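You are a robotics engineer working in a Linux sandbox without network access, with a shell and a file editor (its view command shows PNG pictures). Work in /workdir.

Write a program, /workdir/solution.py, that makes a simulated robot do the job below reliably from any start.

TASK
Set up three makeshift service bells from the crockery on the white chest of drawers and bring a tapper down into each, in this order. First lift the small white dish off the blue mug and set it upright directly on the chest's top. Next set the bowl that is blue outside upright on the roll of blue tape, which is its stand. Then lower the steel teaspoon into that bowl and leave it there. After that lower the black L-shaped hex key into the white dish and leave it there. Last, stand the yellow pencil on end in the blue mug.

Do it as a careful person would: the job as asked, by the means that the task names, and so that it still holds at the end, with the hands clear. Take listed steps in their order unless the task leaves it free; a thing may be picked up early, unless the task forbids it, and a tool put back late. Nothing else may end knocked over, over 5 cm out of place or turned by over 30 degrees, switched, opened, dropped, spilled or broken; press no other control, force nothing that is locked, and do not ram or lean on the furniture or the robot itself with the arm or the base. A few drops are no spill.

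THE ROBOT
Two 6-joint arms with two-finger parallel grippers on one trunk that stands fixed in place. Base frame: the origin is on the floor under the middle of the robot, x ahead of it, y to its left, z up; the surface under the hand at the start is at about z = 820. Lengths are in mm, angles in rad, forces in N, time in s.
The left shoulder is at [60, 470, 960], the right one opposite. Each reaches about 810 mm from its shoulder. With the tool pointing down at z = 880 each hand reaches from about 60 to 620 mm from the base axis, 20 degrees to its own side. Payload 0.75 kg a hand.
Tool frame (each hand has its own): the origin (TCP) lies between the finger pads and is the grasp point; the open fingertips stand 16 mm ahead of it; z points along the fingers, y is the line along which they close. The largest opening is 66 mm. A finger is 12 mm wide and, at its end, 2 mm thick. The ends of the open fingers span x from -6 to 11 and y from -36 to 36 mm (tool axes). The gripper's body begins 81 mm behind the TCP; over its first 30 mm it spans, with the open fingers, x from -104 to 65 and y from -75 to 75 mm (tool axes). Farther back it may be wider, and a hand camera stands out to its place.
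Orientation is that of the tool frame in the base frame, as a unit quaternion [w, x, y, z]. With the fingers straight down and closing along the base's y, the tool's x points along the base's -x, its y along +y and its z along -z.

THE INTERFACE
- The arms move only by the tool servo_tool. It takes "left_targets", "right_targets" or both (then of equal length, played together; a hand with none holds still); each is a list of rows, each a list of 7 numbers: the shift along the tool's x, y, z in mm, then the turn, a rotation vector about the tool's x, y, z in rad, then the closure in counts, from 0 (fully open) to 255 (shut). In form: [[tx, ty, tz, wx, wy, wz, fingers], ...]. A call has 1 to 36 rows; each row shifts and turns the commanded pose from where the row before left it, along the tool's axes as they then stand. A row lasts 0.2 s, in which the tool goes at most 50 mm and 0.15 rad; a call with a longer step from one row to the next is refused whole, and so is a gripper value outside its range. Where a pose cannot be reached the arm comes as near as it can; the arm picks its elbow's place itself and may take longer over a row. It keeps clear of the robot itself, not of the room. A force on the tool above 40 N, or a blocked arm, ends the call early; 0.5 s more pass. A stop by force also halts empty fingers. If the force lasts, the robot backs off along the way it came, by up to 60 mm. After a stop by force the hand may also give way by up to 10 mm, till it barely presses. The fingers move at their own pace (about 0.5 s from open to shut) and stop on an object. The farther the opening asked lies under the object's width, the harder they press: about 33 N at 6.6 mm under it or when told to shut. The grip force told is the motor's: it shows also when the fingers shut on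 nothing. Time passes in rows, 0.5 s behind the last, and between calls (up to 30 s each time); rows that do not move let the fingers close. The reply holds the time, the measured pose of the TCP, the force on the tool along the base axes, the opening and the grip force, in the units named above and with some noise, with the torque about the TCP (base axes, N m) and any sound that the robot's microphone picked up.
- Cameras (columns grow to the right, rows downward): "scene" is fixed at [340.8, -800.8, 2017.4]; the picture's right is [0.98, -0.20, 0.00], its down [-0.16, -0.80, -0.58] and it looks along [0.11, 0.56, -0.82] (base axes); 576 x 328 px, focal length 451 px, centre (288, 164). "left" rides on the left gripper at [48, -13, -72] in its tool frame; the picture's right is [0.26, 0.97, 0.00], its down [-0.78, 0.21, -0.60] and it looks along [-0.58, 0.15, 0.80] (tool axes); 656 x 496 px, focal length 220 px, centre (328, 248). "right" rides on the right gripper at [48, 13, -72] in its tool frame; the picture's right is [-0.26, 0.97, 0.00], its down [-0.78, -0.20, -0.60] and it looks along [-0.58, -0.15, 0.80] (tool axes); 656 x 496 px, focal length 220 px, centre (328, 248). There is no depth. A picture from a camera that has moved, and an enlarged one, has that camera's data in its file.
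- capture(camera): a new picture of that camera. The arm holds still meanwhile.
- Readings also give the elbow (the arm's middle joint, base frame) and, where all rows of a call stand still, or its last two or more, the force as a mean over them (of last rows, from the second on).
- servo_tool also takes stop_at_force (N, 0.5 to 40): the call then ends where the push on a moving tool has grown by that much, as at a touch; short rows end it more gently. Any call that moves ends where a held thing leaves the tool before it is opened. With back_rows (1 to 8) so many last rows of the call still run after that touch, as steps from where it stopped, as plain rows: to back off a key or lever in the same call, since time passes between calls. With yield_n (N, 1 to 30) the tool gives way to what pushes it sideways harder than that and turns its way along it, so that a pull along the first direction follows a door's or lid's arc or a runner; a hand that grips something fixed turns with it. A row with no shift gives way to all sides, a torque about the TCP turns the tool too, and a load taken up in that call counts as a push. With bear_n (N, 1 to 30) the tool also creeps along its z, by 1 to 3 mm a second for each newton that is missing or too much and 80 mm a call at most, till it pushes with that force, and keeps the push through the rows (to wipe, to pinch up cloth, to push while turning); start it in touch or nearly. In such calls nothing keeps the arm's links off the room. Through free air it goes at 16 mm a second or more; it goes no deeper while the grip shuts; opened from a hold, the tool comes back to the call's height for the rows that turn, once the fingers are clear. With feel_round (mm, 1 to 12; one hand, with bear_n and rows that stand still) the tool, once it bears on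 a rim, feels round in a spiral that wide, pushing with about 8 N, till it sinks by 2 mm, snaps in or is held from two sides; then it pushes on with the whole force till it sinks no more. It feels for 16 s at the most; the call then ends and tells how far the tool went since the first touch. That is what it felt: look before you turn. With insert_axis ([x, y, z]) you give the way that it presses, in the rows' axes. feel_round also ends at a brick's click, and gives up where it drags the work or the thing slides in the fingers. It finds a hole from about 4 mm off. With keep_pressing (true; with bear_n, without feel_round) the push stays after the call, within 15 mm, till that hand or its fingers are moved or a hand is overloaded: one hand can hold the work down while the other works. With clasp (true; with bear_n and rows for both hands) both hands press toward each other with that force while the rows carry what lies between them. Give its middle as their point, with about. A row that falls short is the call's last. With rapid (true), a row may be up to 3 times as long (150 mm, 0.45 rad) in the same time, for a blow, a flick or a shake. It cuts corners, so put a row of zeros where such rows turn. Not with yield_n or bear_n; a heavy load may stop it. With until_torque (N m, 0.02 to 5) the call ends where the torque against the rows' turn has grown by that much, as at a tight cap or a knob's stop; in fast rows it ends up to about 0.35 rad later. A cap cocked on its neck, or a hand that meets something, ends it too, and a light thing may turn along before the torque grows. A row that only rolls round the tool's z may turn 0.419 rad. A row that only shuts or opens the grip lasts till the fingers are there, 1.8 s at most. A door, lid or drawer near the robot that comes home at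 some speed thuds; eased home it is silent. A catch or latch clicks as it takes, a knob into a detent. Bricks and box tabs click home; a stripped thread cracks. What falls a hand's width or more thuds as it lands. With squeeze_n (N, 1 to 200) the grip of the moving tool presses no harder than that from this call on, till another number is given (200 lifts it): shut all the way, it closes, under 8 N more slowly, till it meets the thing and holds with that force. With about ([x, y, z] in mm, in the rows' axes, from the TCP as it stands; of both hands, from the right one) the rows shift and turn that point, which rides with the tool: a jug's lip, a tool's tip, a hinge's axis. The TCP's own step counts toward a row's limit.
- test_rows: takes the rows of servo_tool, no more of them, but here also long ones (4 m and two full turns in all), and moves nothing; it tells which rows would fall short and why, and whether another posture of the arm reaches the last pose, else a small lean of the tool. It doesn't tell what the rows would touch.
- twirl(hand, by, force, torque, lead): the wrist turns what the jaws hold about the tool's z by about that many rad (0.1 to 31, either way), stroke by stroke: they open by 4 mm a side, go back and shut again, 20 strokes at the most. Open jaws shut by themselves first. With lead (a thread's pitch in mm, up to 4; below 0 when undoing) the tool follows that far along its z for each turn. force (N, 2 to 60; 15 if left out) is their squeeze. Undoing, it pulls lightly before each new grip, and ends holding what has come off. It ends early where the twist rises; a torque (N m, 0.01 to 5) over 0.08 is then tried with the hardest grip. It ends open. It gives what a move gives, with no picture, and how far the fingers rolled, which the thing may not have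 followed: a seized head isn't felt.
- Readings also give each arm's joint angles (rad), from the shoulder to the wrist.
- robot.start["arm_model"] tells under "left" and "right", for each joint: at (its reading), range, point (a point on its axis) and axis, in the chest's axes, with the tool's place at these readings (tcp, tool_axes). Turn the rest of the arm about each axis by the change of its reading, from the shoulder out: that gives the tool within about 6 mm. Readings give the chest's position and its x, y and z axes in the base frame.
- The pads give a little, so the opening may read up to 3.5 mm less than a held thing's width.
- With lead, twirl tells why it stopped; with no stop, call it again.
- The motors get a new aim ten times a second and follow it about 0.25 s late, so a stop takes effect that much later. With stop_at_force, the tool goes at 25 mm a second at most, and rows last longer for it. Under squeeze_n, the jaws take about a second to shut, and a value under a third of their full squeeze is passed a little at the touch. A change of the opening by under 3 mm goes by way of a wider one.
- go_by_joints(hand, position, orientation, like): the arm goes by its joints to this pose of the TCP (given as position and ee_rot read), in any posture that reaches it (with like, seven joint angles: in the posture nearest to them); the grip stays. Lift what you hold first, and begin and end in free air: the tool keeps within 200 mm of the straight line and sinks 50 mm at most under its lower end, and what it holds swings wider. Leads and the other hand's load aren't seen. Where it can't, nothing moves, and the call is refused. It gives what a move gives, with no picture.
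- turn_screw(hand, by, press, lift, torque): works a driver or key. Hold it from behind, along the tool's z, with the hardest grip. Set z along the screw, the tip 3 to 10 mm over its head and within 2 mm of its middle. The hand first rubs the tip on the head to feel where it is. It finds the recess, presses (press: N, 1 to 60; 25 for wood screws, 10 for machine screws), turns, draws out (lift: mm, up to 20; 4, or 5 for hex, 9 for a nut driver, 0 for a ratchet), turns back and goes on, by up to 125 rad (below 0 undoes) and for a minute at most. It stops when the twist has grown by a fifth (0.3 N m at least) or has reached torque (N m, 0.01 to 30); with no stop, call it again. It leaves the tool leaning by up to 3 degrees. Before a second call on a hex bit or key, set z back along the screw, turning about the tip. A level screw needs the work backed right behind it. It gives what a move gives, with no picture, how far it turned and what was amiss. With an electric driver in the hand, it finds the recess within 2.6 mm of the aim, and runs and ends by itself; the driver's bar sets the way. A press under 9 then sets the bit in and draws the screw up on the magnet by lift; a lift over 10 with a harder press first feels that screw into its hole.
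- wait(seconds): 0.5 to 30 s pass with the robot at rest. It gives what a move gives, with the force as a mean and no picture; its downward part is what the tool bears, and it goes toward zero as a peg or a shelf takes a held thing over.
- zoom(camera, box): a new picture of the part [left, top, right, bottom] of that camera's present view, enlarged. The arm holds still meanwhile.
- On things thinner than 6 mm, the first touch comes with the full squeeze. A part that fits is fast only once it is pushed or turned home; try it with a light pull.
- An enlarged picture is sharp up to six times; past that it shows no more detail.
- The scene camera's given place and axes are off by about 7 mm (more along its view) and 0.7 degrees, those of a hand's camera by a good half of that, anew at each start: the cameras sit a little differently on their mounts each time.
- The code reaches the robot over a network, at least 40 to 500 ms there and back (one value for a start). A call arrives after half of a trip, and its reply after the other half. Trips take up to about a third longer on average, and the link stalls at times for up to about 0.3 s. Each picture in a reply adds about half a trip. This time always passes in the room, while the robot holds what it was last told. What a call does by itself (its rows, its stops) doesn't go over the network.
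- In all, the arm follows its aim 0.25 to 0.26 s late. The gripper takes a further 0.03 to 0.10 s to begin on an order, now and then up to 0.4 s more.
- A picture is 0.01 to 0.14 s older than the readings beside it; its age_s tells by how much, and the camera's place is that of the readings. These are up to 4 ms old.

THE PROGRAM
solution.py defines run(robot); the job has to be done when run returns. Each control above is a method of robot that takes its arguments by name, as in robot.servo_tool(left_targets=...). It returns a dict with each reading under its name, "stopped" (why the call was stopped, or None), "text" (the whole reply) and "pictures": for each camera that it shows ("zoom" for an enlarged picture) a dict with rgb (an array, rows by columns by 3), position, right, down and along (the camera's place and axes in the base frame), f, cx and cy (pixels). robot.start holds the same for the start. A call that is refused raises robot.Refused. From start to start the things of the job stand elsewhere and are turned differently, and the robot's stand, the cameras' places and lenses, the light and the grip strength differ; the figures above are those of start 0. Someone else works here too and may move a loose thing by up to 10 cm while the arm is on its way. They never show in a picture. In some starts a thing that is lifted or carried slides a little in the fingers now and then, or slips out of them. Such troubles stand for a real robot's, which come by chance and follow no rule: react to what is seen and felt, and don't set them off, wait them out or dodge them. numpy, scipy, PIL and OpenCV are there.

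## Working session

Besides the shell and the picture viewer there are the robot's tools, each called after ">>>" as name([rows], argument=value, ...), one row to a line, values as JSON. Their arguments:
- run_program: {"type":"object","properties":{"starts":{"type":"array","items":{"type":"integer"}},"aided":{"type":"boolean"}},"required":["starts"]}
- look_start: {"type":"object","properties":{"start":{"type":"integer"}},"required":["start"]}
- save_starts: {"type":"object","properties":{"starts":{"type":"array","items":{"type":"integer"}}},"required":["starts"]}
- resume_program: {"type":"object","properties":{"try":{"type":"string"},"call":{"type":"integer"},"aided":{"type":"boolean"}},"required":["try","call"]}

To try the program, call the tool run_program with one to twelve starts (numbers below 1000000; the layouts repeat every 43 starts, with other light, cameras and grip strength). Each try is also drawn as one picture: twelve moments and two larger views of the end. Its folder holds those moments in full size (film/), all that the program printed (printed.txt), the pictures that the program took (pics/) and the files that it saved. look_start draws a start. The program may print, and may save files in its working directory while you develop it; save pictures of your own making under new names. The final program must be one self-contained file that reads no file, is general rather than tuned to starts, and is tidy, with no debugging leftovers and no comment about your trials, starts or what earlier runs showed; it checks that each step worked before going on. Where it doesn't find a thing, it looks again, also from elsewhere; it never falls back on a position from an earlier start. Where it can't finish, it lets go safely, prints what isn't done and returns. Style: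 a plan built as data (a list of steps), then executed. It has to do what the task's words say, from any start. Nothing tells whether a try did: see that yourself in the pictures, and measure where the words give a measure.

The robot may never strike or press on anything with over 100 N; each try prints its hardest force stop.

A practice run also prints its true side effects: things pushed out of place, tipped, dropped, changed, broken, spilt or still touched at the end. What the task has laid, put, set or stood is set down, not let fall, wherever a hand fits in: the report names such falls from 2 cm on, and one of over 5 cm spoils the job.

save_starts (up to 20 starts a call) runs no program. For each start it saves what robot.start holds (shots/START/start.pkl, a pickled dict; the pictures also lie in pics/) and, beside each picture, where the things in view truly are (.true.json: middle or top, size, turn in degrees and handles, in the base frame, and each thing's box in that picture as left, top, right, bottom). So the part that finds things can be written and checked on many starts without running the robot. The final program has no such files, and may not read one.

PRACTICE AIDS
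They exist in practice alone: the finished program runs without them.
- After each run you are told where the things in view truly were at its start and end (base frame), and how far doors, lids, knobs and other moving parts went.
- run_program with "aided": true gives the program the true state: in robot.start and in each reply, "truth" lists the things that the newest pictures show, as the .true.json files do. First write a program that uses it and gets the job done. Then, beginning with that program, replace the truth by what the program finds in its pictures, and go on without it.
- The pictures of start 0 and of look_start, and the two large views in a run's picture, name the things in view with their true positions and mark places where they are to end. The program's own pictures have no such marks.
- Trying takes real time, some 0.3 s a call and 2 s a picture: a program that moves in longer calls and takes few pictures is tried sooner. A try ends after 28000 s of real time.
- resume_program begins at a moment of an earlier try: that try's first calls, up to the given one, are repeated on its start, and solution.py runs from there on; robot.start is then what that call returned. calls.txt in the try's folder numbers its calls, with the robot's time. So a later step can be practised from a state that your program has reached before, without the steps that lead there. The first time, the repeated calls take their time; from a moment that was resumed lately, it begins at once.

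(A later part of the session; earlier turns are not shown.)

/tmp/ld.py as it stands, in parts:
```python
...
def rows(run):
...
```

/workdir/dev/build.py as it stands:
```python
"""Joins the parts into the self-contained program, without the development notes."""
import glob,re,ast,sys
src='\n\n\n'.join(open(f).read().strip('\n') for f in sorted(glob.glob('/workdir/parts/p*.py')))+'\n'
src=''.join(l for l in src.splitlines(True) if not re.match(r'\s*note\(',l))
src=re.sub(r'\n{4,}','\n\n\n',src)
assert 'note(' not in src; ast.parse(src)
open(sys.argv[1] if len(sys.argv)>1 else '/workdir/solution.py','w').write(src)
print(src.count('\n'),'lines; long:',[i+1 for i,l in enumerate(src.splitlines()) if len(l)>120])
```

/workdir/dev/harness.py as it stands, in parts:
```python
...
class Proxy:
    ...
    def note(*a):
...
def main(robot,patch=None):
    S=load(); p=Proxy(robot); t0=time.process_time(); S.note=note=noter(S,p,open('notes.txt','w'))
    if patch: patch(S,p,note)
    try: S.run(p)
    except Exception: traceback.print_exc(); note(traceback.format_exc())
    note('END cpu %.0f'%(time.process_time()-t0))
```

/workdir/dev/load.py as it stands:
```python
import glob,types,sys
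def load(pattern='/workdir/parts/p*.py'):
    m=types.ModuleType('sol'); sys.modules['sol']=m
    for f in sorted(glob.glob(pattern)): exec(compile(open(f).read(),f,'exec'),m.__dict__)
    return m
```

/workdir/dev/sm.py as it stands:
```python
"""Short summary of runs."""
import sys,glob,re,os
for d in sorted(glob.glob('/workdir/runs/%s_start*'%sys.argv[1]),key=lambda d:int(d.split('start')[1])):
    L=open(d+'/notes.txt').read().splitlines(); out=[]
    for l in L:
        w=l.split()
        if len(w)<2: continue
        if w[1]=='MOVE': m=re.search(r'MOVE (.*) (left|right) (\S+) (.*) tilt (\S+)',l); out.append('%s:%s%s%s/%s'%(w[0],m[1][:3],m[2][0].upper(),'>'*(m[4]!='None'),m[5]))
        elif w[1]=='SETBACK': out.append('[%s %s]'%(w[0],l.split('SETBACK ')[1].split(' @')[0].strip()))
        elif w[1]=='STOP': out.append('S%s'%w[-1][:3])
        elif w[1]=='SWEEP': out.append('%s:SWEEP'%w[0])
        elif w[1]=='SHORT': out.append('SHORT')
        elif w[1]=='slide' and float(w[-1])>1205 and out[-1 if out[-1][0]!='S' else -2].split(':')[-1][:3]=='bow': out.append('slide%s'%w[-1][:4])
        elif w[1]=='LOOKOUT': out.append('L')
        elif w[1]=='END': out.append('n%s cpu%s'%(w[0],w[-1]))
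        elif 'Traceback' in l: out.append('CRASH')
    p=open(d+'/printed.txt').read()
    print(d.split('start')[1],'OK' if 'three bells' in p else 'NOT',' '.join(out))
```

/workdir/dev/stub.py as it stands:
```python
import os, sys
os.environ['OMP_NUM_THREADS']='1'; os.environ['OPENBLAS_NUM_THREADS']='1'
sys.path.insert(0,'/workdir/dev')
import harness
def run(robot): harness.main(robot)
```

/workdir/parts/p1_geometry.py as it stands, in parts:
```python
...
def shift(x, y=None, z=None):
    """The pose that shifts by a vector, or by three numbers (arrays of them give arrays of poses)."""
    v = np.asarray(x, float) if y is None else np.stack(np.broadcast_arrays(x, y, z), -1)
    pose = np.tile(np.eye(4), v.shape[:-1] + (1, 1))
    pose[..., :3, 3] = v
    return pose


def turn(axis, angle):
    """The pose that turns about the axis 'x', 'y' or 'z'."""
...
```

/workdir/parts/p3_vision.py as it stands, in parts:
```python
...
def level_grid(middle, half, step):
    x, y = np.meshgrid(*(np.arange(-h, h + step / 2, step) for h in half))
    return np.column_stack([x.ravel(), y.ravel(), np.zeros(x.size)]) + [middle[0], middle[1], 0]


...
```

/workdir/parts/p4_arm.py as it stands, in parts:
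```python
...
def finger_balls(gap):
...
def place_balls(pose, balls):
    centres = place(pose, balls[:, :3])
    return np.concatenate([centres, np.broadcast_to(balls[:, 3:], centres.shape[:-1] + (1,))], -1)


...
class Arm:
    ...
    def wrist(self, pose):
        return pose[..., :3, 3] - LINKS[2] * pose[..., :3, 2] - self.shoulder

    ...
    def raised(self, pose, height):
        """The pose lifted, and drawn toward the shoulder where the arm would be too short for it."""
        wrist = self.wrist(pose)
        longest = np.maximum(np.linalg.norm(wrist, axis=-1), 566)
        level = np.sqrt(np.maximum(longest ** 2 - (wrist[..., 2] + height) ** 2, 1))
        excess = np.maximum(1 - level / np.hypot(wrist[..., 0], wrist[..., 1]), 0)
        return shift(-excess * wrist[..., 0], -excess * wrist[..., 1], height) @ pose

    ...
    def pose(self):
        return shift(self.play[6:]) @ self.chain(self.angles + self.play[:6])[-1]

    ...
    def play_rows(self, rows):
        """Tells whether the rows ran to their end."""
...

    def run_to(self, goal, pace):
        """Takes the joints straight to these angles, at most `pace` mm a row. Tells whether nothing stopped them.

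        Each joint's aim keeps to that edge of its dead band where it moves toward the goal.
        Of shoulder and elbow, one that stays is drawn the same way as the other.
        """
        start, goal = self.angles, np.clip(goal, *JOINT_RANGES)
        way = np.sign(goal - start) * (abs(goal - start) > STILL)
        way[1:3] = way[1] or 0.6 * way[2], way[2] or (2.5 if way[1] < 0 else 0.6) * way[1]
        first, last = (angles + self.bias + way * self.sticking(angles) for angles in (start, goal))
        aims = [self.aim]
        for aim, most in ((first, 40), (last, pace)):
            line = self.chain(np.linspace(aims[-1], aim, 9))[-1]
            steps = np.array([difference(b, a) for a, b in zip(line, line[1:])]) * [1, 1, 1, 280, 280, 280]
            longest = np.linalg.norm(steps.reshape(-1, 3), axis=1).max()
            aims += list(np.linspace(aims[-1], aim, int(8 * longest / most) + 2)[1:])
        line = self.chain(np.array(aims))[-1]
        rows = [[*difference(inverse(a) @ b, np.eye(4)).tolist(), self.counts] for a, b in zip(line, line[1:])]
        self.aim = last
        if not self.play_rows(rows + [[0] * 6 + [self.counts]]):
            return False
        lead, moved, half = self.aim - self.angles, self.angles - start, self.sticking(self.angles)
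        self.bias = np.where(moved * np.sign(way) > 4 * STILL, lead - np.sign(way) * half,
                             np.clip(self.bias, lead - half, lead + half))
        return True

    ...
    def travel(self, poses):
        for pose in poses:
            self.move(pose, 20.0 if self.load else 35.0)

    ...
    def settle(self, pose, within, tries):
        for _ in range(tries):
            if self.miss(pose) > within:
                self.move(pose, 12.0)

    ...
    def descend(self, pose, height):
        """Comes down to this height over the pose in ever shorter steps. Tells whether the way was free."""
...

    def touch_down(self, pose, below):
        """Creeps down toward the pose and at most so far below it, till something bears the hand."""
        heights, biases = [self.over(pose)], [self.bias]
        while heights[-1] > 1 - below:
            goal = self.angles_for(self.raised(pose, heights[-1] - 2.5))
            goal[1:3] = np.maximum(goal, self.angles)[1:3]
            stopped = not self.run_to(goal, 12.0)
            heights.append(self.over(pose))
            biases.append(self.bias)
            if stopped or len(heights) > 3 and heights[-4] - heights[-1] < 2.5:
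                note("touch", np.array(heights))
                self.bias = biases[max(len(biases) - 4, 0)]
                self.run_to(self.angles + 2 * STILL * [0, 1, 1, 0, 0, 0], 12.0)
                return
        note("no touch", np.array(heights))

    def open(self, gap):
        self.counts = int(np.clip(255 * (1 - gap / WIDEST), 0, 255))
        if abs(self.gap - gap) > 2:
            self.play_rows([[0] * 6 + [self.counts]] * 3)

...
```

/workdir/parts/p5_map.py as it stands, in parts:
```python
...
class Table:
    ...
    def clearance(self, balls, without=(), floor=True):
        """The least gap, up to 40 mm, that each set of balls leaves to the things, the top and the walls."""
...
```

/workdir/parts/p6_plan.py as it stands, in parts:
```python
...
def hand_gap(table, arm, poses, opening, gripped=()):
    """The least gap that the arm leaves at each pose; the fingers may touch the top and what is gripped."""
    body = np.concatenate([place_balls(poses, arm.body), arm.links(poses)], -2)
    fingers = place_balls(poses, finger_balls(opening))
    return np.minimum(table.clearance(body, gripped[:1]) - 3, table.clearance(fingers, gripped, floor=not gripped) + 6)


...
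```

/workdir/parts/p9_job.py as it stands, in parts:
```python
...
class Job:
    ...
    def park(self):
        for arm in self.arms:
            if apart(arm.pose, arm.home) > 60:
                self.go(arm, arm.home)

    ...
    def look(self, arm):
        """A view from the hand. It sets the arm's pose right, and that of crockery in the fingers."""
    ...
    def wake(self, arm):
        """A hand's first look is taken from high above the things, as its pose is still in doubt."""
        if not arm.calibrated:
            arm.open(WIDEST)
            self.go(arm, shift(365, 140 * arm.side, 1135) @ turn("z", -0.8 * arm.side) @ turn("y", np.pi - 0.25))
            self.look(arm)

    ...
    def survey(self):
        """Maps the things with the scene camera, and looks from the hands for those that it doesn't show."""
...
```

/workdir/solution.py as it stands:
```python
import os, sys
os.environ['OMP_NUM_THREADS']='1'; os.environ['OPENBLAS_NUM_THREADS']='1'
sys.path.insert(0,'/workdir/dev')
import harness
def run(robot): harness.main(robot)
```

```bash
cd /workdir; python dev/build.py | tail -20; cp solution.py bak/solution_fallback2.py; cp dev/stub.py solution.py; python dev/sm.py 027; grep -v locate runs/027_start25/notes.txt | cut -c1-220 | sed -n 4,40p
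```

```text
1816 lines; long: [196, 214, 228, 311, 1112, 1234, 1311, 1641]
8 OK 6:disR>/17 49:bowR>/18 87:bowL/40 slide1262 140:spoR>/15 185:spoL/0 235:hexR/15 274:penR/12 n326 cpu145
13 OK 5:disR>/17 52:bowR>/18 85:bowL/40 slide1266 136:spoR>/30 186:spoL/30 228:hexL/0 274:penR/12 n333 cpu169
18 OK 7:disR>/23 42:bowR>/41 slide1269 92:bowL/18 137:spoL/0 186:hexL/15 231:penR/25 n277 cpu123
21 OK 5:disR>/17 40:bowL/18 [48 the bowl is not where it was] 53:bowL/18 94:spoL/15 145:hexL/15 189:penL/25 n244 cpu113
23 OK 6:disL>/17 47:bowL/18 95:spoL/0 136:hexL/0 S276 S414 [155 the hex key has slipped from the fingers] 162:hexL/30 [179 the hex key has slipped from the fingers] 186:hexL/30 225:penR/25 n282 cpu112
24 OK 7:disR>/34 [11 the dish is not where it was] 20:disR>/29 62:bowL/18 114:spoL/0 S430 166:hexL/0 210:penR/25 n278 cpu100
25 OK L 12:disR>/17 [24 the dish has slipped from the fingers] 30:disR>/16 [35 the dish is not where it was] 40:disR>/16 [42 the dish is not where it was] 47:disR>/17 [49 the dish is not where it was] 54:disR>/15 96:bowL/40 slide1245 144:spoL/0 [161 the spoon has slipped from the fingers] 169:spoL/0 219:hexL/15 269:penR/25 L n341 cpu258
26 OK 10:disR>/34 58:bowR>/18 99:bowL/23 145:spoL/0 192:hexL/15 236:penR/12 n291 cpu96
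27 OK 9:disL>/34 51:bowL/18 97:spoL/0 S409 [116 the spoon has slipped from the fingers] 124:spoL/0 175:hexL/0 220:penL/25 n275 cpu134
29 OK 7:disR>/17 47:bowL/18 98:spoL/0 S575 146:hexL/0 S357 [162 the fingers have no sound grip on the hex key] 168:hexL/0 211:penL/12 n261 cpu121
30 OK L 12:disR>/17 46:bowL/18 [48 the bowl is not where it was] 55:bowL/18 105:spoL/0 144:hexL/0 185:penR/25 n235 cpu96
31 OK L L 14:disR>/17 52:bowL/18 101:spoL/0 147:hexL/15 186:penR/12 n250 cpu105
  11 map penc? 0.94 hex ? 1.00 spoo? 0.79 
  12 MAP mug [ 468 -216  820] t0 | dish [ 467 -217  914] t0 | bowl [574 -49 820] t0 | tape [543 123 820] t0 | bott [461 374 819] t0 | penc [ 341 -160  819] t0 | hex  [404 155 820] t0 | spoo [360  14 819] t0
  12 TRUTH dish [ 470 -223  926] y90 t0 | bowl [576 -57 854] y-176 t0 | tape [545 117 832] y41 t0 | poon [363  14 827] y6 t0 |  key [401 135 822] y158 t0 | ncil [ 344 -167  824] y102 t0 | mug [ 470 -205  867] y90 t0 
  12 MOVE dish right 0.1 [414.  -74.9 820. ] tilt 17 
  16 find dish 0.89/1.00/2.44 [ 0.   0.2  0.1  0.  -0.1 -0.1]  @ [ 470 -223] z[914 937] y90 t0
  18 find dish 0.85/0.89/2.43 [ 0.   0.1 -0.1  0.1 -0.  -0. ]  @ [ 470 -223] z[914 937] y90 t0
  22 descend [23.6  7.2 -0.1] [-0.6 -1.2 -0.1  0.1 -0.  -0.2] 
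  23 shut 3.2 [ 0.8 -2.4  0.5 -0.3 -0.4 -0.1]  @ [ 471 -222] z[913 939] y92 t1
  23 slide [0. 0. 0.] 946.2823828752457 
  24 SETBACK the dish has slipped from the fingers  @ [ 458 -208] z[915 938] y98 t0
  30 map mug 1.00 dish? 0.96 bowl 1.00 tape 1.00 bott 0.80 
  30 map penc 0.94 hex  1.00 spoo 0.82 
  30 MAP mug [ 468 -216  820] t0 | bowl [574 -49 820] t0 | tape [543 123 820] t0 | bott [468 365 819] t0 | penc [ 341 -160  819] t0 | hex  [404 155 820] t0 | spoo [360  14 819] t0 | dish [ 455 -205  920] t1
  30 TRUTH dish [ 458 -208  926] y98 t0 | bowl [576 -57 854] y-176 t0 | tape [545 117 832] y41 t0 | poon [363  14 827] y6 t0 |  key [401 135 822] y158 t0 | ncil [ 344 -167  824] y102 t0 | mug [ 470 -205  867] y91 t0 
  30 MOVE dish right 0.0 [414.  -74.9 820. ] tilt 16 
  33 find dish 0.83/1.00/2.44 [ 0.   1.5 -1.  -0.   0.1  0.4]  @ [ 458 -208] z[915 938] y98 t0
  35 find dish 0.73/0.90/2.42 [  2.4   3.1  -6.3   3.6   1.1 -45.4]  @ [ 458 -208] z[915 938] y98 t0
  35 SETBACK the dish is not where it was  @ [ 458 -208] z[915 938] y98 t0
  40 map mug 1.00 dish 0.93 bowl 1.00 tape 1.00 bott 0.80 
  40 map penc 0.94 hex  1.00 spoo 0.76 
  40 MAP mug [ 468 -216  820] t0 | bowl [574 -49 820] t1 | tape [543 123 820] t0 | bott [468 365 819] t0 | penc [ 341 -160  819] t0 | hex  [404 155 820] t0 | spoo [359  14 819] t0 | dish [ 455 -203  918] t1
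  40 TRUTH dish [ 458 -208  926] y98 t0 | bowl [576 -57 854] y-176 t0 | tape [545 117 832] y41 t0 | poon [363  14 827] y6 t0 |  key [401 135 822] y158 t0 | ncil [ 344 -167  824] y102 t0 | mug [ 470 -205  867] y91 t0 
  40 MOVE dish right 0.0 [414.  -74.9 820. ] tilt 16 
  42 find dish 0.86/0.90/2.39 [  2.1  -0.5  -3.1  -1.9  -2.6 -29.3]  @ [ 458 -208] z[915 938] y98 t0
  42 SETBACK the dish is not where it was  @ [ 458 -208] z[915 938] y98 t0
  47 map mug 1.00 dish 0.82 bowl 1.00 tape 1.00 bott 0.80 
  47 map penc 0.97 hex  1.00 spoo 0.78 
  47 MAP mug [ 468 -216  820] t0 | bowl [574 -49 820] t1 | tape [543 123 820] t0 | bott [468 365 819] t0 | penc [ 341 -159  819] t0 | hex  [404 155 820] t0 | spoo [360  14 819] t0 | dish [ 456 -203  915] t2
  47 TRUTH dish [ 458 -208  926] y98 t0 | bowl [576 -57 854] y-176 t0 | tape [545 117 832] y41 t0 | poon [363  14 827] y6 t0 |  key [401 135 822] y158 t0 | ncil [ 344 -167  824] y102 t0 | mug [ 470 -205  867] y91 t0 
  47 MOVE dish right 0.1 [414.  -74.9 820. ] tilt 17 
  49 find dish 0.91/1.00/2.44 [ 0.1  3.1 -2.8  2.9  1.  28.4]  @ [ 458 -208] z[915 938] y98 t0
  49 SETBACK the dish is not where it was  @ [ 458 -208] z[915 938] y98 t0
  54 map mug 1.00 dish 0.91 bowl 1.00 tape 1.00 bott 0.80 
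  54 map penc 0.97 hex  1.00 spoo 0.77 
  54 MAP mug [ 468 -216  820] t0 | bowl [574 -49 820] t1 | tape [543 123 821] t0 | bott [468 365 819] t0 | penc [ 341 -159  819] t0 | hex  [404 155 820] t0 | spoo [360  14 819] t0 | dish [ 455 -199  912] t2
  54 TRUTH dish [ 458 -208  926] y98 t0 | bowl [576 -57 854] y-176 t0 | tape [545 117 832] y41 t0 | poon [363  14 827] y6 t0 |  key [401 135 822] y158 t0 | ncil [ 344 -167  824] y102 t0 | mug [ 470 -205  867] y91 t0 
  54 MOVE dish right 0.1 [414.  -74.9 820. ] tilt 15 
```

View /workdir/runs/027_start25/film.png

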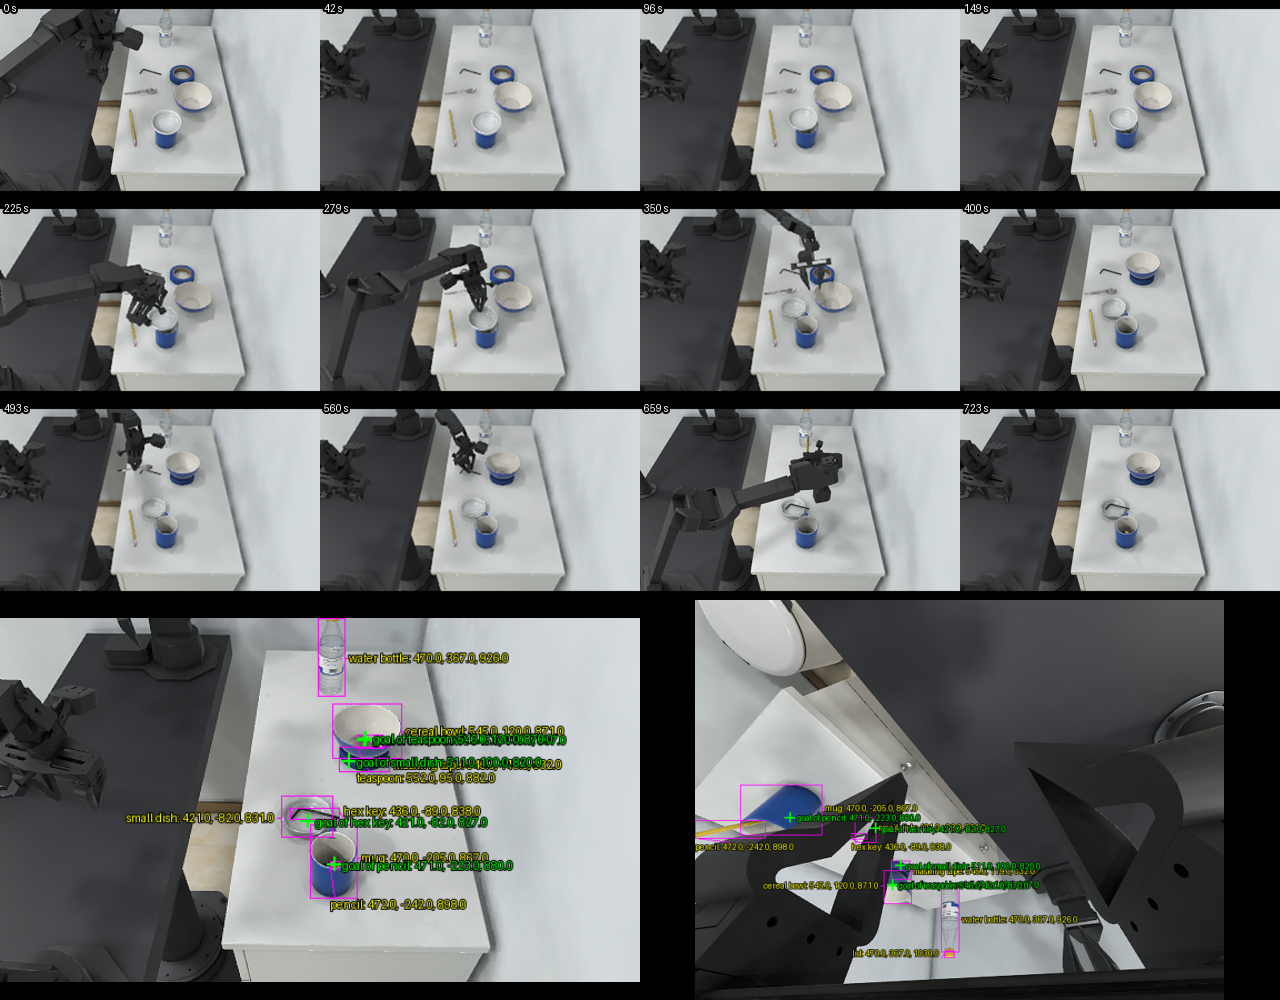

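```bash
cd /workdir; for a in "23 136 186" "29 146 168" "27 97 124" "24 114 140"; do set -- $a; echo "== $1"; awk -v a=$2 -v b=$3 '$1>=a && $1<=b' runs/027_start$1/notes.txt | grep -v -e locate -e ' map ' -e MAP -e TRUTH -e slide| cut -c1-200; done; cat /tmp/ja3.py
```

```text
== 23
 136 MOVE hex key left 0.3 None tilt 0 
 139 find hex key 0.99/1.00/2.35 [-0.1 -0.2  0.3  0.  -0.   0.3]  @ [325 375] z[820 825] y-89 t0
 141 find hex key 0.93/1.00/2.36 [-0.1 -0.1  0.2 -0.  -0.   0.2]  @ [325 375] z[820 825] y-89 t0
 144 descend [ 5.5 -0.7] [-1.5  0.2 -0.7  0.3  0.1 -0.1] 
 150 touch [8.3 5.6 3.2 0.8 0.5 0.4 0.3] 
 152 STOP stopped in row 1 (left hand): the force on the tool passed its limit at 40 N (the readings 276.2776307245289 
 152 shut 6.4 [-1.3 -0.   0.  -0.  -0.1 -0.4]  @ [323 375] z[820 825] y-89 t0
 155 STOP stopped in row 10 (left hand): the held thing left the tool; the commanded pose is now the 414.5513738580053 
 155 SETBACK the hex key has slipped from the fingers  @ [353 357] z[820 825] y-95 t0
 162 MOVE hex key left 1.2 None tilt 30 
 165 find hex key 1.00/1.00/2.08 [-0.5 -1.3  0.3 -0.  -0.   0.4]  @ [353 357] z[820 825] y-95 t0
 167 find hex key 0.91/1.00/2.01 [-0.1  0.1  0.2 -0.  -0.   0.3]  @ [353 357] z[820 825] y-95 t0
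 170 descend [4.5 0.4] [ 0.1 -0.1  0.4  0.1 -0.3 -0.1] 
 176 touch [9.4 6.5 4.9 2.4 1.9 1.6 1.3] 
 178 shut 4.5 [ 0.1  1.3  1.6  0.1 -0.1  0.3]  @ [353 358] z[820 826] y-95 t1
 179 SETBACK the hex key has slipped from the fingers  @ [352 364] z[820 825] y-96 t0
 186 MOVE hex key left 1.2 None tilt 30 
== 29
 146 MOVE hex key left 0.3 None tilt 0 
 149 find hex key 1.00/1.00/2.36 [ 0.1  0.   0.3 -0.   0.  -0.5]  @ [365 259] z[820 825] y-152 t0
 152 find hex key 1.00/1.00/2.36 [-0.1  0.   0.3 -0.   0.  -0.1]  @ [365 259] z[820 825] y-152 t0
 155 descend [6.3 0.9] [-0.3 -0.3  0.9 -0.1  0.  -0.2] 
 160 touch [9.9 7.  3.  1.3 1.3 1.3] 
 162 STOP stopped in row 1 (left hand): the force on the tool passed its limit at 40 N (the readings 357.0436550860722 
 162 shut 15.9 [-1.8  1.6  2.   0.5  0.2  0.1]  @ [364 262] z[820 825] y-151 t0
 162 SETBACK the fingers have no sound grip on the hex key  @ [364 262] z[820 825] y-151 t0
 168 MOVE hex key left 0.3 None tilt 0 
== 27
  97 MOVE spoon left 0.4 None tilt 0 
 100 find spoon 0.72/1.00/1.91 [-5.2  2.3 -0.  -0.  -0.  -1.9]  @ [348 178] z[820 834] y92 t0
 103 find spoon 0.66/1.00/1.48 [-0.   0.   0.  -0.  -0.  -0.1]  @ [348 178] z[820 834] y92 t0
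 106 descend [ 5.1 -0.3] [-0.5  0.3 -0.3  0.2  0.2  0.3] 
 113 touch [ 8.7  6.5  3.5  2.  -0.5 -0.5 -0.5 -0.5] 
 115 STOP stopped in row 1 (left hand): the force on the tool passed its limit at 40 N (the readings 409.8690232027385 
 115 shut 10.6 [-4.9 -0.7 -0.9  0.   0.6 -0.3]  @ [343 176] z[816 840] y72 t23
 116 SETBACK the spoon has slipped from the fingers  @ [347 177] z[864 895] y85 t87
 124 MOVE spoon left 0.4 None tilt 0 
== 24
 114 MOVE spoon left 0.1 None tilt 0 
 117 find spoon 0.83/0.81/1.90 [-6.   5.4 -0.2 -0.1  0.1 -1.7]  @ [332 132] z[820 834] y-132 t0
 120 find spoon 0.76/0.84/2.06 [ 3.7  1.5  0.3  0.   0.  -0.2]  @ [332 132] z[820 834] y-132 t0
 124 descend [ 5.7  1.4 -0.3] [-0.7 -0.3 -0.3 -0.1  0.2  0. ] 
 130 touch [8.7 7.4 3.6 1.8 0.5 0.5 0.5] 
 132 STOP stopped in row 1 (left hand): the force on the tool passed its limit at 40 N (the readings 430.9601051251389 
 132 shut 5.2 [-2.7  2.7  1.   0.6  0.3  0.3]  @ [329 135] z[819 835] y-130 t5
 136 find bowl 0.85/0.37/0.90 [ 0.1 -0.  -0.2  0.   0.   0. ]  @ [662 356] z[ 933 1016] y-164 t30
import sys; sys.path.insert(0,'/tmp')
from ld import *
np.set_printoptions(precision=2,suppress=True,linewidth=220,floatmode='fixed')
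for a in sys.argv[2:]:
  lo,hi=map(int,a.split('-'))
  for x in rows(sys.argv[1]):
    if lo<=x['n']<=hi: print(x['n'],x['rows'],'z%.1f D%.0f'%(x['z'],x['D']),'dq',((x['q']-x['q0'])*57.3)[[0,1,2,4]],'lead',((x['aim']-x['q'])*57.3)[[0,1,2,4]],'F%.0f'%np.linalg.norm(x['F']),'STOP'*x['stop'])
```

```bash
cd /workdir; cat /tmp/ld.py | head -30; python /tmp/ja3.py 027_start23 144-153; echo; python /tmp/ja3.py 027_start29 155-163; echo;  python /tmp/ja3.py 027_start27 106-116; echo; python /tmp/ja3.py 027_start24 124-133
```

```text
import sys; sys.path.insert(0,'/workdir/dev')
from rp import *; from load import load
S=load(); S.note=lambda *a:None
np.set_printoptions(precision=2,suppress=True,linewidth=220)
class F: pass
def rows(run):
    d,C=calls(run); f=F(); f.start=C[0][3]; arms={h:S.Arm(f,h) for h in('left','right')}
    for n,name,kw,r in C:
        if name!='servo_tool': continue
        h='left' if 'left_targets' in kw else 'right'; a=arms[h]; q0=a.angles.copy(); a0=a.aim.copy(); a.take_reading(r); P=a.chain(a.aim)[-1]
        for t in kw[h+'_targets']: P=P@S.nudged(np.eye(4),np.array(t[:6]))
        a.aim=a.angles if r['stopped'] else a.solve(P)
        fr=a.chain(a.angles); arm=[np.cross(fr[k][:3,'xyz'.index('zyyzyz'[k])],fr[-1][:3,3]-fr[k][:3,3])[2]/1000 for k in range(6)]
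        yield dict(run=run,n=n,h=h,q0=q0,q=a.angles.copy(),a0=a0,aim=a.aim.copy(),gap=r[h+'_finger_gap'],grip=r[h+'_grip_force'],stop=bool(r['stopped']),lever=np.array(arm),rows=len(kw[h+'_targets']),z=fr[-1][2,3],F=r[h+'_ft_force'],D=np.linalg.norm(a.wrist(fr[-1])))
if __name__=='__main__':
    R=[x for d in sorted(glob.glob('/workdir/runs/013_*')) for x in rows(os.path.basename(d))]
    pickle.dump(R,open('/tmp/ld.pkl','wb'))
    import matplotlib; matplotlib.use('Agg'); import matplotlib.pyplot as plt
    fig,ax=plt.subplots(2,6,figsize=(18,8))
    for j in range(6):
        for row,sel in enumerate((lambda x:x['grip']<5,lambda x:x['grip']>15 and x['gap']>8.5)):
            X=[x for x in R if sel(x) and not x['stop'] and x['z']>850]
            dq=np.array([x['q'][j]-x['q0'][j] for x in X])*57.3; L=np.array([x['aim'][j]-x['q'][j] for x in X])*57.3
            ax[row,j].scatter(np.arcsinh(dq*5),L,s=4,c=[int(x['run'].split('start')[1]) for x in X],cmap='tab20'); ax[row,j].grid(); ax[row,j].set_ylim(-2,2)
    plt.tight_layout(); plt.savefig('/workdir/out/a.png',dpi=75)
144 3 z844.1 D277 dq [-0.57  0.74  0.74 -1.20] lead [-0.22  0.54  0.16  0.36] F7 
145 3 z841.4 D277 dq [ 0.17  0.57  0.00 -0.69] lead [0.05 0.50 0.06 0.29] F6 
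146 3 z839.0 D277 dq [ 0.11  0.52  0.00 -0.57] lead [0.00 0.40 0.34 0.18] F6 
147 3 z836.6 D276 dq [-0.11  0.40  0.17 -0.40] lead [-0.08  0.30  0.48 -0.07] F6 
148 3 z836.3 D276 dq [ 0.23  0.06  0.00 -0.40] lead [-0.11  0.57  0.76 -0.49] F18 
149 3 z836.2 D276 dq [-0.23 -0.06  0.11 -0.29] lead [-0.25  0.94  0.95 -0.69] F23 
150 3 z836.2 D275 dq [ 0.00 -0.11  0.17 -0.34] lead [ 0.02  1.45  0.97 -0.57] F29 
151 3 z836.2 D275 dq [0.00 0.00 0.00 0.00] lead [-0.05  0.44  0.62  0.01] F14 
152 7 z835.8 D274 dq [-0.06 -0.11  0.23  0.40] lead [0.00 0.00 0.00 0.00] F6 STOP
153 5 z881.7 D293 dq [ 0.00 -6.59 -4.01 11.63] lead [ 0.22 -1.33 -0.39  0.07] F10 

155 3 z845.2 D355 dq [ 0.00  0.52  0.57 -1.20] lead [0.07 1.23 0.34 0.09] F8 
156 3 z842.4 D354 dq [ 0.00  0.40  0.11 -0.69] lead [0.07 1.20 0.18 0.39] F6 
157 3 z838.3 D353 dq [ 0.00  0.40  0.40 -0.29] lead [0.07 1.15 0.04 0.46] F7 
158 3 z836.6 D353 dq [-0.11  0.29  0.00 -0.11] lead [ 0.18  1.34 -0.07 -0.10] F13 
159 3 z836.6 D353 dq [ 0.00  0.00  0.00 -0.23] lead [ 0.29  1.77 -0.07 -0.74] F25 
160 3 z836.6 D353 dq [ 0.00  0.00  0.00 -0.06] lead [ 0.40  2.20 -0.07 -1.32] F31 
161 3 z836.6 D353 dq [0.00 0.00 0.00 0.17] lead [0.07 1.29 0.18 0.36] F17 
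162 7 z837.3 D353 dq [ 0.00 -0.11  0.00  0.23] lead [0.00 0.00 0.00 0.00] F2 STOP
163 3 z837.3 D353 dq [0.00 0.00 0.00 0.06] lead [-0.00  0.00  0.00 -0.06] F8 

106 3 z845.2 D420 dq [ 0.11  0.52  0.40 -0.46] lead [ 0.02  0.46  0.60 -0.33] F7 
107 3 z843.0 D419 dq [ 0.00  0.17  0.23 -0.80] lead [-0.07  0.50  0.60 -0.22] F8 
108 3 z840.0 D418 dq [ 0.00  0.34  0.11 -0.23] lead [-0.07  0.45  0.59 -0.24] F5 
109 3 z838.5 D418 dq [ 0.00  0.17  0.06 -0.40] lead [-0.07  0.54  0.68 -0.33] F7 
110 3 z836.0 D418 dq [ 0.06  0.29  0.11 -0.11] lead [-0.13  0.52  0.71 -0.54] F11 
111 3 z836.0 D418 dq [ 0.00  0.00  0.00 -0.06] lead [-0.23  0.78  0.86 -1.10] F14 
112 3 z836.0 D418 dq [ 0.00  0.00  0.00 -0.11] lead [-0.28  1.04  1.01 -1.54] F19 
113 3 z836.0 D418 dq [ 0.00  0.00  0.00 -0.11] lead [-0.33  1.30  1.16 -1.87] F25 
114 3 z835.5 D417 dq [ 0.00 -0.06  0.23 -0.11] lead [-0.08  0.71  0.62 -0.35] F15 
115 7 z835.5 D416 dq [-0.40 -0.11  0.17  0.40] lead [0.00 0.00 0.00 0.00] F5 STOP
116 5 z881.4 D430 dq [ 0.34 -4.13 -3.67  8.42] lead [ 0.11 -1.57 -0.13 -0.32] F10 

124 3 z844.9 D436 dq [0.00 0.23 0.00 0.00] lead [ 0.23  0.35  0.65 -0.39] F6 
125 3 z843.6 D436 dq [ 0.00  0.17  0.00 -0.29] lead [ 0.23  0.50  0.85 -0.59] F7 
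126 3 z839.8 D435 dq [ 0.11  0.34  0.29 -0.57] lead [ 0.12  0.40  0.71 -0.33] F7 
127 3 z838.0 D434 dq [ 0.00  0.17  0.11 -0.29] lead [ 0.01  0.54  0.54 -0.37] F8 
128 3 z836.7 D434 dq [-0.23  0.11  0.11 -0.11] lead [ 0.14  0.75  0.50 -0.57] F10 
129 3 z836.7 D434 dq [ 0.11  0.00  0.00 -0.23] lead [ 0.36  1.11  0.60 -0.75] F19 
130 3 z836.7 D434 dq [0.17 0.00 0.00 0.00] lead [ 0.10  1.47  0.60 -0.92] F21 
131 3 z836.7 D434 dq [-0.17  0.00  0.00  0.11] lead [ 0.29  0.68  0.85 -0.41] F12 
132 7 z837.1 D433 dq [-0.11 -0.23  0.29  0.57] lead [0.00 0.00 0.00 0.00] F1 STOP
133 5 z878.2 D444 dq [ 0.00 -3.67 -3.09  7.22] lead [ 0.23 -1.64 -0.68  0.25] F11 
```

```bash
cd /workdir; cat > /tmp/sh.py <<'EOF'
import sys,re; sys.path.insert(0,'/tmp')
from ld import *
np.set_printoptions(precision=0,suppress=True,linewidth=220)
for pat in sys.argv[1:]:
  for d in sorted(glob.glob('/workdir/runs/%s_*'%pat)):
    run=os.path.basename(d); R={x['n']:x for x in rows(run)}; L=open(d+'/notes.txt').read().splitlines(); cur=None
    for k,l in enumerate(L):
        w=l.split()
        if len(w)>2 and w[1]=='MOVE': cur=w[2]; tilt=w[-1]
        if len(w)>2 and w[1]=='shut' and cur in('spoon','hex','pencil'):
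            n=int(w[0]); x=R[n]; p=R[n-1]; pp=R[n-2]
            nxt=[m for m in L[k:] if 'SETBACK' in m or 'release' in m][:1]
            bad=nxt and 'SETBACK' in nxt[0] and '%d %s'%(int(nxt[0].split()[0])-n,nxt[0].split('SETBACK')[1][:40])
            print(run[4+5:],cur[:3],'t'+tilt,'D%.0f'%x['D'],'Fz %.0f %.0f %.0f'%(pp['F'][2],p['F'][2],x['F'][2]),'Fxy %.0f %.0f'%(np.hypot(*p['F'][:2]),np.hypot(*x['F'][:2])),'dz %.1f %.1f'%(p['z']-pp['z'],x['z']-p['z']),'gap %.0f>%.1f'%(p['gap'],x['gap']),'STOP'*x['stop'],bad or '')
EOF
python /tmp/sh.py 027 | sort -k2,2 -k4,4; python /tmp/txt.py 2>&1 | head -3; cat /tmp/txt.py
```

```text
23 hex t0 D274 Fz 28 14 4 Fxy 2 4 dz 0.0 -0.3 gap 26>6.4 STOP 3  the hex key has slipped from the finger
23 hex t30 D287 Fz 21 11 10 Fxy 6 4 dz 0.7 0.1 gap 26>4.5  
23 hex t30 D289 Fz 27 11 6 Fxy 9 2 dz 0.6 -0.2 gap 26>4.5  1  the hex key has slipped from the finger
31 hex t15 D342 Fz 13 9 11 Fxy 2 4 dz 0.0 -0.7 gap 26>4.6  
30 hex t0 D347 Fz 23 13 14 Fxy 5 3 dz 0.0 -0.0 gap 26>4.4  
29 hex t0 D352 Fz 23 9 11 Fxy 1 4 dz -0.0 -0.6 gap 26>4.6  
29 hex t0 D353 Fz 26 17 1 Fxy 2 2 dz -0.0 0.7 gap 26>15.9 STOP 0  the fingers have no sound grip on the h
21 hex t15 D381 Fz 30 6 11 Fxy 4 6 dz 0.3 -0.2 gap 26>4.8  
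26 hex t15 D423 Fz 14 12 5 Fxy 2 7 dz -0.0 -0.1 gap 26>5.0  
25 hex t15 D425 Fz 21 9 8 Fxy 0 2 dz -0.5 0.1 gap 26>4.7  
18 hex t15 D433 Fz 20 10 8 Fxy 5 3 dz -0.6 -0.1 gap 26>4.7  
24 hex t0 D455 Fz 17 8 8 Fxy 7 5 dz 0.5 -0.5 gap 26>5.0  
27 hex t0 D460 Fz 19 10 7 Fxy 9 5 dz 0.0 -0.5 gap 26>4.8  
8 hex t15 D537 Fz 14 11 9 Fxy 19 7 dz 0.0 0.3 gap 26>4.7  
13 hex t0 D561 Fz 19 9 9 Fxy 5 8 dz 0.0 0.0 gap 26>4.6  
26 pen t12 D346 Fz 30 16 8 Fxy 5 5 dz 0.2 0.5 gap 30>6.1  
18 pen t25 D378 Fz 17 8 12 Fxy 6 5 dz -0.0 0.2 gap 30>5.5  
8 pen t12 D403 Fz 20 11 11 Fxy 8 5 dz -0.1 -0.0 gap 30>6.3  
24 pen t25 D440 Fz 16 9 9 Fxy 2 6 dz 0.9 -0.2 gap 30>6.2  
31 pen t12 D440 Fz 12 12 11 Fxy 13 5 dz 0.1 -0.8 gap 30>6.1  
21 pen t25 D451 Fz 11 8 8 Fxy 1 5 dz 0.1 0.6 gap 29>5.7  
23 pen t25 D465 Fz 15 10 8 Fxy 5 3 dz 0.3 -0.7 gap 30>6.2  
25 pen t25 D493 Fz 18 6 6 Fxy 2 6 dz -0.2 -0.5 gap 30>6.0  
27 pen t25 D499 Fz 10 6 6 Fxy 3 3 dz 0.0 -0.0 gap 30>6.0  
30 pen t25 D499 Fz 14 8 8 Fxy 11 2 dz 0.1 0.6 gap 30>6.0  
13 pen t12 D524 Fz 12 4 3 Fxy 14 14 dz 0.2 0.0 gap 30>6.1  
29 pen t12 D533 Fz 8 8 7 Fxy 3 4 dz 0.1 -0.9 gap 30>6.2  
27 spo t0 D416 Fz 25 15 0 Fxy 1 5 dz -0.6 0.1 gap 30>10.6 STOP 1  the spoon has slipped from the fingers 
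24 spo t0 D433 Fz 20 12 1 Fxy 2 1 dz -0.0 0.4 gap 30>5.2 STOP 
27 spo t0 D436 Fz 19 12 13 Fxy 6 4 dz 0.9 -1.0 gap 30>5.5  
8 spo t15 D448 Fz 14 9 8 Fxy 3 0 dz 0.0 0.1 gap 29>7.5  
21 spo t15 D450 Fz 25 10 9 Fxy 8 5 dz -0.3 0.6 gap 30>5.4  
30 spo t0 D471 Fz 11 12 10 Fxy 13 8 dz -0.0 0.6 gap 30>6.1  
23 spo t0 D485 Fz 20 9 14 Fxy 2 5 dz -0.0 -0.0 gap 31>6.2  
13 spo t30 D495 Fz 12 9 9 Fxy 4 3 dz 0.1 0.1 gap 30>5.0  
31 spo t0 D508 Fz 25 13 13 Fxy 1 1 dz -0.0 -0.8 gap 30>6.3  
26 spo t0 D520 Fz 12 6 6 Fxy 1 1 dz -0.0 -0.5 gap 30>5.3  
8 spo t0 D533 Fz 18 11 10 Fxy 9 2 dz 0.0 -0.6 gap 31>5.3  
13 spo t30 D535 Fz 12 5 6 Fxy 15 6 dz 0.0 -0.7 gap 30>4.6  
25 spo t0 D541 Fz 8 7 3 Fxy 6 10 dz -0.0 0.6 gap 30>6.3  1  the spoon has slipped from the fingers 
25 spo t0 D554 Fz 9 12 8 Fxy 22 1 dz 0.2 -0.6 gap 30>4.8  
18 spo t0 D569 Fz 11 5 2 Fxy 7 24 dz -0.0 -0.3 gap 30>6.1  
29 spo t0 D573 Fz 4 12 7 Fxy 25 15 dz -0.0 0.9 gap 30>5.1  
Traceback (most recent call last):
  File "/tmp/txt.py", line 5, in <module>
    d,C=calls(sys.argv[1]); lo,hi=map(int,sys.argv[2].split('-'))
import sys; sys.path.insert(0,'/workdir/dev')
from rp import *
import numpy as np
np.set_printoptions(precision=2,suppress=True,linewidth=200)
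d,C=calls(sys.argv[1]); lo,hi=map(int,sys.argv[2].split('-'))
for n,name,kw,r in C:
    if lo<=n<=hi and name=='servo_tool':
        h='left' if 'left_targets' in kw else 'right'
        print(n,h,len(kw[h+'_targets']),r[h+'_position'],r[h+'_joint angles']); print('   ',r['text'][:int(sys.argv[3]) if len(sys.argv)>3 else 300].replace('\n',' | '))
        if len(sys.argv)>4: print(np.array(kw[h+'_targets']))
```

```bash
cd /workdir; python /tmp/sh.py 013 018 019 023 024 025 2>/dev/null| grep -e ' t0 ' -e STOP | sort -k4,4 | cut -c1-110; cat dev/exp_sweep.py
```

```text
7 hex t0 D354 Fz 26 6 6 Fxy 1 4 dz -0.0 -0.0 gap 26>4.8  
10 spo t0 D372 Fz 23 7 5 Fxy 2 1 dz -0.5 -0.0 gap 30>5.0  
6 hex t0 D408 Fz 23 4 6 Fxy 7 7 dz -0.1 -0.0 gap 26>4.6  
9 spo t0 D415 Fz 22 8 9 Fxy 3 1 dz -0.0 -0.2 gap 30>5.3  
9 spo t0 D427 Fz 19 10 11 Fxy 1 2 dz 0.9 -0.5 gap 30>6.2  1  the spoon has slipped from the fingers 
12 spo t0 D428 Fz 22 8 7 Fxy 4 0 dz -0.0 0.0 gap 30>6.6  
11 spo t0 D438 Fz 16 1 2 Fxy 5 4 dz -0.0 0.2 gap 30>5.4  
7 spo t0 D438 Fz 19 4 6 Fxy 2 7 dz 0.4 -0.6 gap 30>5.9  
16 hex t0 D443 Fz 13 13 14 Fxy 11 5 dz 0.4 -0.4 gap 26>4.4  
22 hex t0 D473 Fz 17 10 12 Fxy 4 7 dz 0.0 -0.0 gap 26>4.7  
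5 hex t0 D477 Fz 15 2 5 Fxy 8 1 dz 0.5 -0.5 gap 26>4.7  
17 hex t0 D479 Fz 14 6 6 Fxy 3 1 dz -0.5 0.0 gap 26>4.6  
1 spo t0 D496 Fz 15 10 6 Fxy 8 4 dz 0.0 -0.3 gap 30>6.0  
9 hex t0 D511 Fz 16 13 9 Fxy 6 6 dz 0.4 0.2 gap 26>4.8  
26 spo t0 D515 Fz 16 7 7 Fxy 5 11 dz 0.0 -0.0 gap 31>5.0  
25 spo t0 D539 Fz 14 12 8 Fxy 14 2 dz -0.0 0.0 gap 30>6.2  
15 hex t0 D541 Fz 12 3 4 Fxy 4 8 dz -0.0 -0.6 gap 26>4.8  
14 spo t0 D545 Fz 19 11 7 Fxy 2 3 dz 0.0 -0.0 gap 30>5.4  
16 spo t0 D546 Fz 9 7 7 Fxy 8 6 dz 0.0 -0.3 gap 30>6.0  
22 spo t0 D547 Fz 6 2 7 Fxy 18 3 dz -0.8 0.0 gap 30>5.8  
8 spo t0 D547 Fz 18 9 9 Fxy 8 11 dz -0.6 0.5 gap 29>5.2  
15 spo t0 D548 Fz 11 2 4 Fxy 5 1 dz -0.0 -0.0 gap 29>5.4  
2 spo t0 D548 Fz 13 4 1 Fxy 6 8 dz 0.5 -0.5 gap 30>6.4  
8 spo t0 D548 Fz 14 5 8 Fxy 10 5 dz 0.0 -0.0 gap 30>5.5  
4 spo t0 D554 Fz 13 2 3 Fxy 8 8 dz 0.0 0.0 gap 30>6.2  
13 hex t0 D557 Fz 10 12 8 Fxy 20 7 dz 0.4 -0.6 gap 26>4.7  
import numpy as np
def patch(cases):
  def p(S,px,note):
    DEG=S.DEG; attempt=S.Job.attempt; done=set()
    def hem(job,step):
        shape=step.thing
        if shape.name not in cases or shape in done: return attempt(job,step)
        done.add(shape); other,r=cases[shape.name]; other=getattr(S,other); T=job.table; c=T.things[other][:3,3]*[1,1,0]+820*S.UP
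        opts=[]
        for a in np.arange(24)*15*DEG:
            u=np.array([np.cos(a),np.sin(a),0]); poses=(S.shift(c+u*(r+55))@S.turn('z',a+np.array([1,-1])*np.pi/2))
            balls=S.place_balls(poses,shape.balls); g=S.Goal(poses,S.crowding(T.clearance(balls,(shape,),floor=False)-4)+S.crowding(T.margin(balls[...,:3]).min(1)-10))
            m=S.direct_move(T,job.arms,shape,g); opts.append((m.cost,a,m,g,u))
        _,a,m,g,u=min(opts,key=lambda o:o[0]); note('MOVE',shape.name,m.arm.hand,'%.1f'%m.cost,'HEM','tilt 0')
        job.pick(m.arm,shape,m.grasp); job.lower(m.arm,job.hover(m.arm,g),30); job.let_go(m.arm,c); job.survey()
        P=S.lying(shape,T.things[shape]); d=S.apart(P,T.things[other]); arm=m.arm; side=np.sign(P[:3,1]@-u)
        fs=P@S.shift(0,-13*side,0)@S.turn('x',side*np.array([25,25,25,25,10,10,10,10])*DEG)@S.turn('y',np.pi)@S.turn('z',np.arange(8)*np.pi/2)@S.shift(-S.FINGERTIP)
        ls=S.shift(-u*(d-r+8))@fs; cs=arm.strain(fs)+arm.strain(ls)+arm.strain(fs@S.shift(0,0,-100))-S.hand_gap(T,arm,ls,0,(shape,))/5; k=cs.argmin()
        if not np.isfinite(cs[k]): return True
        bs=S.best_sweep; S.best_sweep=lambda *x:(arm,fs[k],ls[k])
        try: job.sweep(shape)
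        finally: S.best_sweep=bs
        return True
    S.Job.attempt=hem
  return p
```

```bash
cd /workdir; python - <<'EOF'
import sys; sys.path.insert(0,'dev'); from ed import *
sub('p4_arm','''    def run_to(self, goal, pace):''','''    def run_to(self, goal, pace, way=None):''')
sub('p4_arm','''        Each joint's aim keeps to that edge of its dead band where it moves toward the goal.
        Of shoulder and elbow, one that stays is drawn the same way as the other.
''','''        Each joint's aim keeps to that edge of its dead band where it moves toward the goal, unless `way` gives
        its place in the band (from -1 to 1). Of shoulder and elbow, one that stays is drawn the same way as the other.
''')
sub('p4_arm','''        way = np.sign(goal - start) * (abs(goal - start) > STILL)
        way[1:3] = way[1] or 0.6 * way[2], way[2] or (2.5 if way[1] < 0 else 0.6) * way[1]
''','''        if way is None:
            way = np.sign(goal - start) * (abs(goal - start) > STILL)
            way[1:3] = way[1] or 0.6 * way[2], way[2] or (2.5 if way[1] < 0 else 0.6) * way[1]
''')
sub('p4_arm','''    def touch_down(self, pose, below):
        """Creeps down toward the pose and at most so far below it, till something bears the hand."""''','''    def touch_down(self, pose, below, rest=1.0):
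        """Creeps down toward the pose and at most so far below it, till something bears the hand.

        The hand then rests there as heavily as friction lets it (`rest` at 1), or not at all (at -1).
        """''')
sub('p4_arm','''self.run_to(self.angles + 2 * STILL * [0, 1, 1, 0, 0, 0], 12.0)''','''self.run_to(self.angles, 12.0, np.array([0, rest, rest, 0, 0, 0]))''')
EOF
cat > dev/exp_touch.py <<'EOF'
import numpy as np
def patch(S,px,note):
    def attempt(job,step):
        arm=job.arms[0]; job.wake(arm); T=job.table
        for D in (290,360,430):
            spots=S.level_grid(T.top[:3,3],S.HALF_TOP-25,10)+820*S.UP
            P=S.shift(spots)@S.turn('y',np.pi)@S.shift(-S.FINGERTIP)
            c=abs(np.linalg.norm(arm.wrist(P),axis=-1)-D)+1000*(S.hand_gap(T,arm,S.shift(0,0,45)@P,66)<12)+1000*(T.clearance(S.place_balls(P,S.finger_balls(40)),floor=False)<15)
            g=P[c.argmin()]; arm.open(26); job.go(arm,arm.raised(g,60)); job.look(arm)
            for rep in range(3):
              for rest in (1,0,-0.5,-1):
                arm.open(26); arm.settle(arm.raised(g,14),3.0,3); arm.descend(g,9)
                z=[]; ro=arm.run_to
                def spy(*a):
                    r=ro(*a); z.append(arm.pose[2,3]); return r
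                arm.run_to=spy; arm.touch_down(g,14,rest); del arm.run_to
                f0=px.wait(seconds=0.5)['left_ft_force']; arm.counts=255
                ok=arm.play_rows([[0]*6+[255]]*7); z.append(arm.pose[2,3]); f1=px.wait(seconds=0.5)['left_ft_force']
                note('EXP','D%.0f'%np.linalg.norm(arm.wrist(g)),rest,'F',np.array(f0),np.array(f1),'dz',np.diff(z[-3:]),'' if ok else 'STOPPED')
                arm.travel([arm.raised(g,25)])
        arm.travel([arm.raised(g,60)]); job.park(); raise SystemExit
    def run(robot):
        job=S.Job(robot); job.survey()
        try: attempt(job,None)
        except SystemExit: pass
    S.run=run
EOF
cat > solution.py <<'EOF'
import os, sys
os.environ['OMP_NUM_THREADS']='1'; os.environ['OPENBLAS_NUM_THREADS']='1'
sys.path.insert(0,'/workdir/dev')
import harness, exp_touch
def run(robot): harness.main(robot,exp_touch.patch)
EOF
```

```text
(no output)
```

>>> run_program(starts=[23,29], aided=true)

```text
start 23: the program ran to its end; ended at 904 s after 567 calls; force stops 5, the hardest at 46 N; side effects: none; picture: runs/028_start23/film.png
truly, at the start (base frame, mm): small dish middle [470.0, -4.0, 926.0], turned 90.0 degrees; white chest top top [511.0, 300.0, 820.0], turned -90.0 degrees; cereal bowl middle [640.0, 122.0, 854.0], turned 4.0 degrees; masking tape middle [473.0, 343.0, 832.0], turned 161.0 degrees; teaspoon middle [431.0, 138.0, 827.0], turned 9.0 degrees; hex key middle [325.0, 375.0, 822.0], turned -89.0 degrees; pencil middle [400.0, -14.0, 824.0], turned -97.0 degrees; mug middle [470.0, 14.0, 867.0], turned 90.0 degrees; lid middle [470.0, 586.0, 1030.0], turned -110.0 degrees; water bottle middle [470.0, 586.0, 926.0], turned -110.0 degrees
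truly, at the end (base frame, mm): small dish middle [470.0, -4.0, 926.0], turned 90.0 degrees; white chest top top [511.0, 300.0, 820.0], turned -90.0 degrees; cereal bowl middle [640.0, 122.0, 854.0], turned 4.0 degrees; masking tape middle [473.0, 343.0, 832.0], turned 161.0 degrees; teaspoon middle [431.0, 138.0, 827.0], turned 9.0 degrees; hex key middle [325.0, 375.0, 822.0], turned -89.0 degrees; pencil middle [400.0, -14.0, 824.0], turned -97.0 degrees; mug middle [470.0, 14.0, 867.0], turned 90.0 degrees
truly, parts that move: top white chest drawer slides from 0 (shut) to 343 (open) mm: 0 at the start, 0 to 0 on the way, 0 at the end; second white chest drawer slides from 0 (shut) to 343 (open) mm: 0 at the start, 0 to 0 on the way, 0 at the end

start 29: the program ran to its end; ended at 759 s after 582 calls; force stops 2, the hardest at 46 N; side effects: none; picture: runs/028_start29/film.png
truly, at the start (base frame, mm): small dish middle [470.0, -110.0, 926.0], turned 90.0 degrees; white chest top top [511.0, 200.0, 820.0], turned -90.0 degrees; cereal bowl middle [614.0, 60.0, 854.0], turned -5.0 degrees; masking tape middle [636.0, 238.0, 832.0], turned 176.0 degrees; teaspoon middle [439.0, 41.0, 827.0], turned 49.0 degrees; hex key middle [365.0, 259.0, 822.0], turned -152.0 degrees; pencil middle [317.0, -54.0, 824.0], turned -107.0 degrees; mug middle [470.0, -92.0, 867.0], turned 90.0 degrees; lid middle [470.0, 480.0, 1030.0], turned -110.0 degrees
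truly, at the end (base frame, mm): small dish middle [470.0, -110.0, 926.0], turned 90.0 degrees; white chest top top [511.0, 200.0, 820.0], turned -90.0 degrees; cereal bowl middle [614.0, 60.0, 854.0], turned -5.0 degrees; masking tape middle [636.0, 238.0, 832.0], turned 176.0 degrees; teaspoon middle [439.0, 41.0, 827.0], turned 49.0 degrees; hex key middle [365.0, 259.0, 822.0], turned -152.0 degrees; pencil middle [317.0, -54.0, 824.0], turned -107.0 degrees; mug middle [470.0, -92.0, 867.0], turned 90.0 degrees
truly, parts that move: top white chest drawer slides from 0 (shut) to 343 (open) mm: 0 at the start, 0 to 0 on the way, 0 at the end; second white chest drawer slides from 0 (shut) to 343 (open) mm: 0 at the start, 0 to 0 on the way, 0 at the end
```

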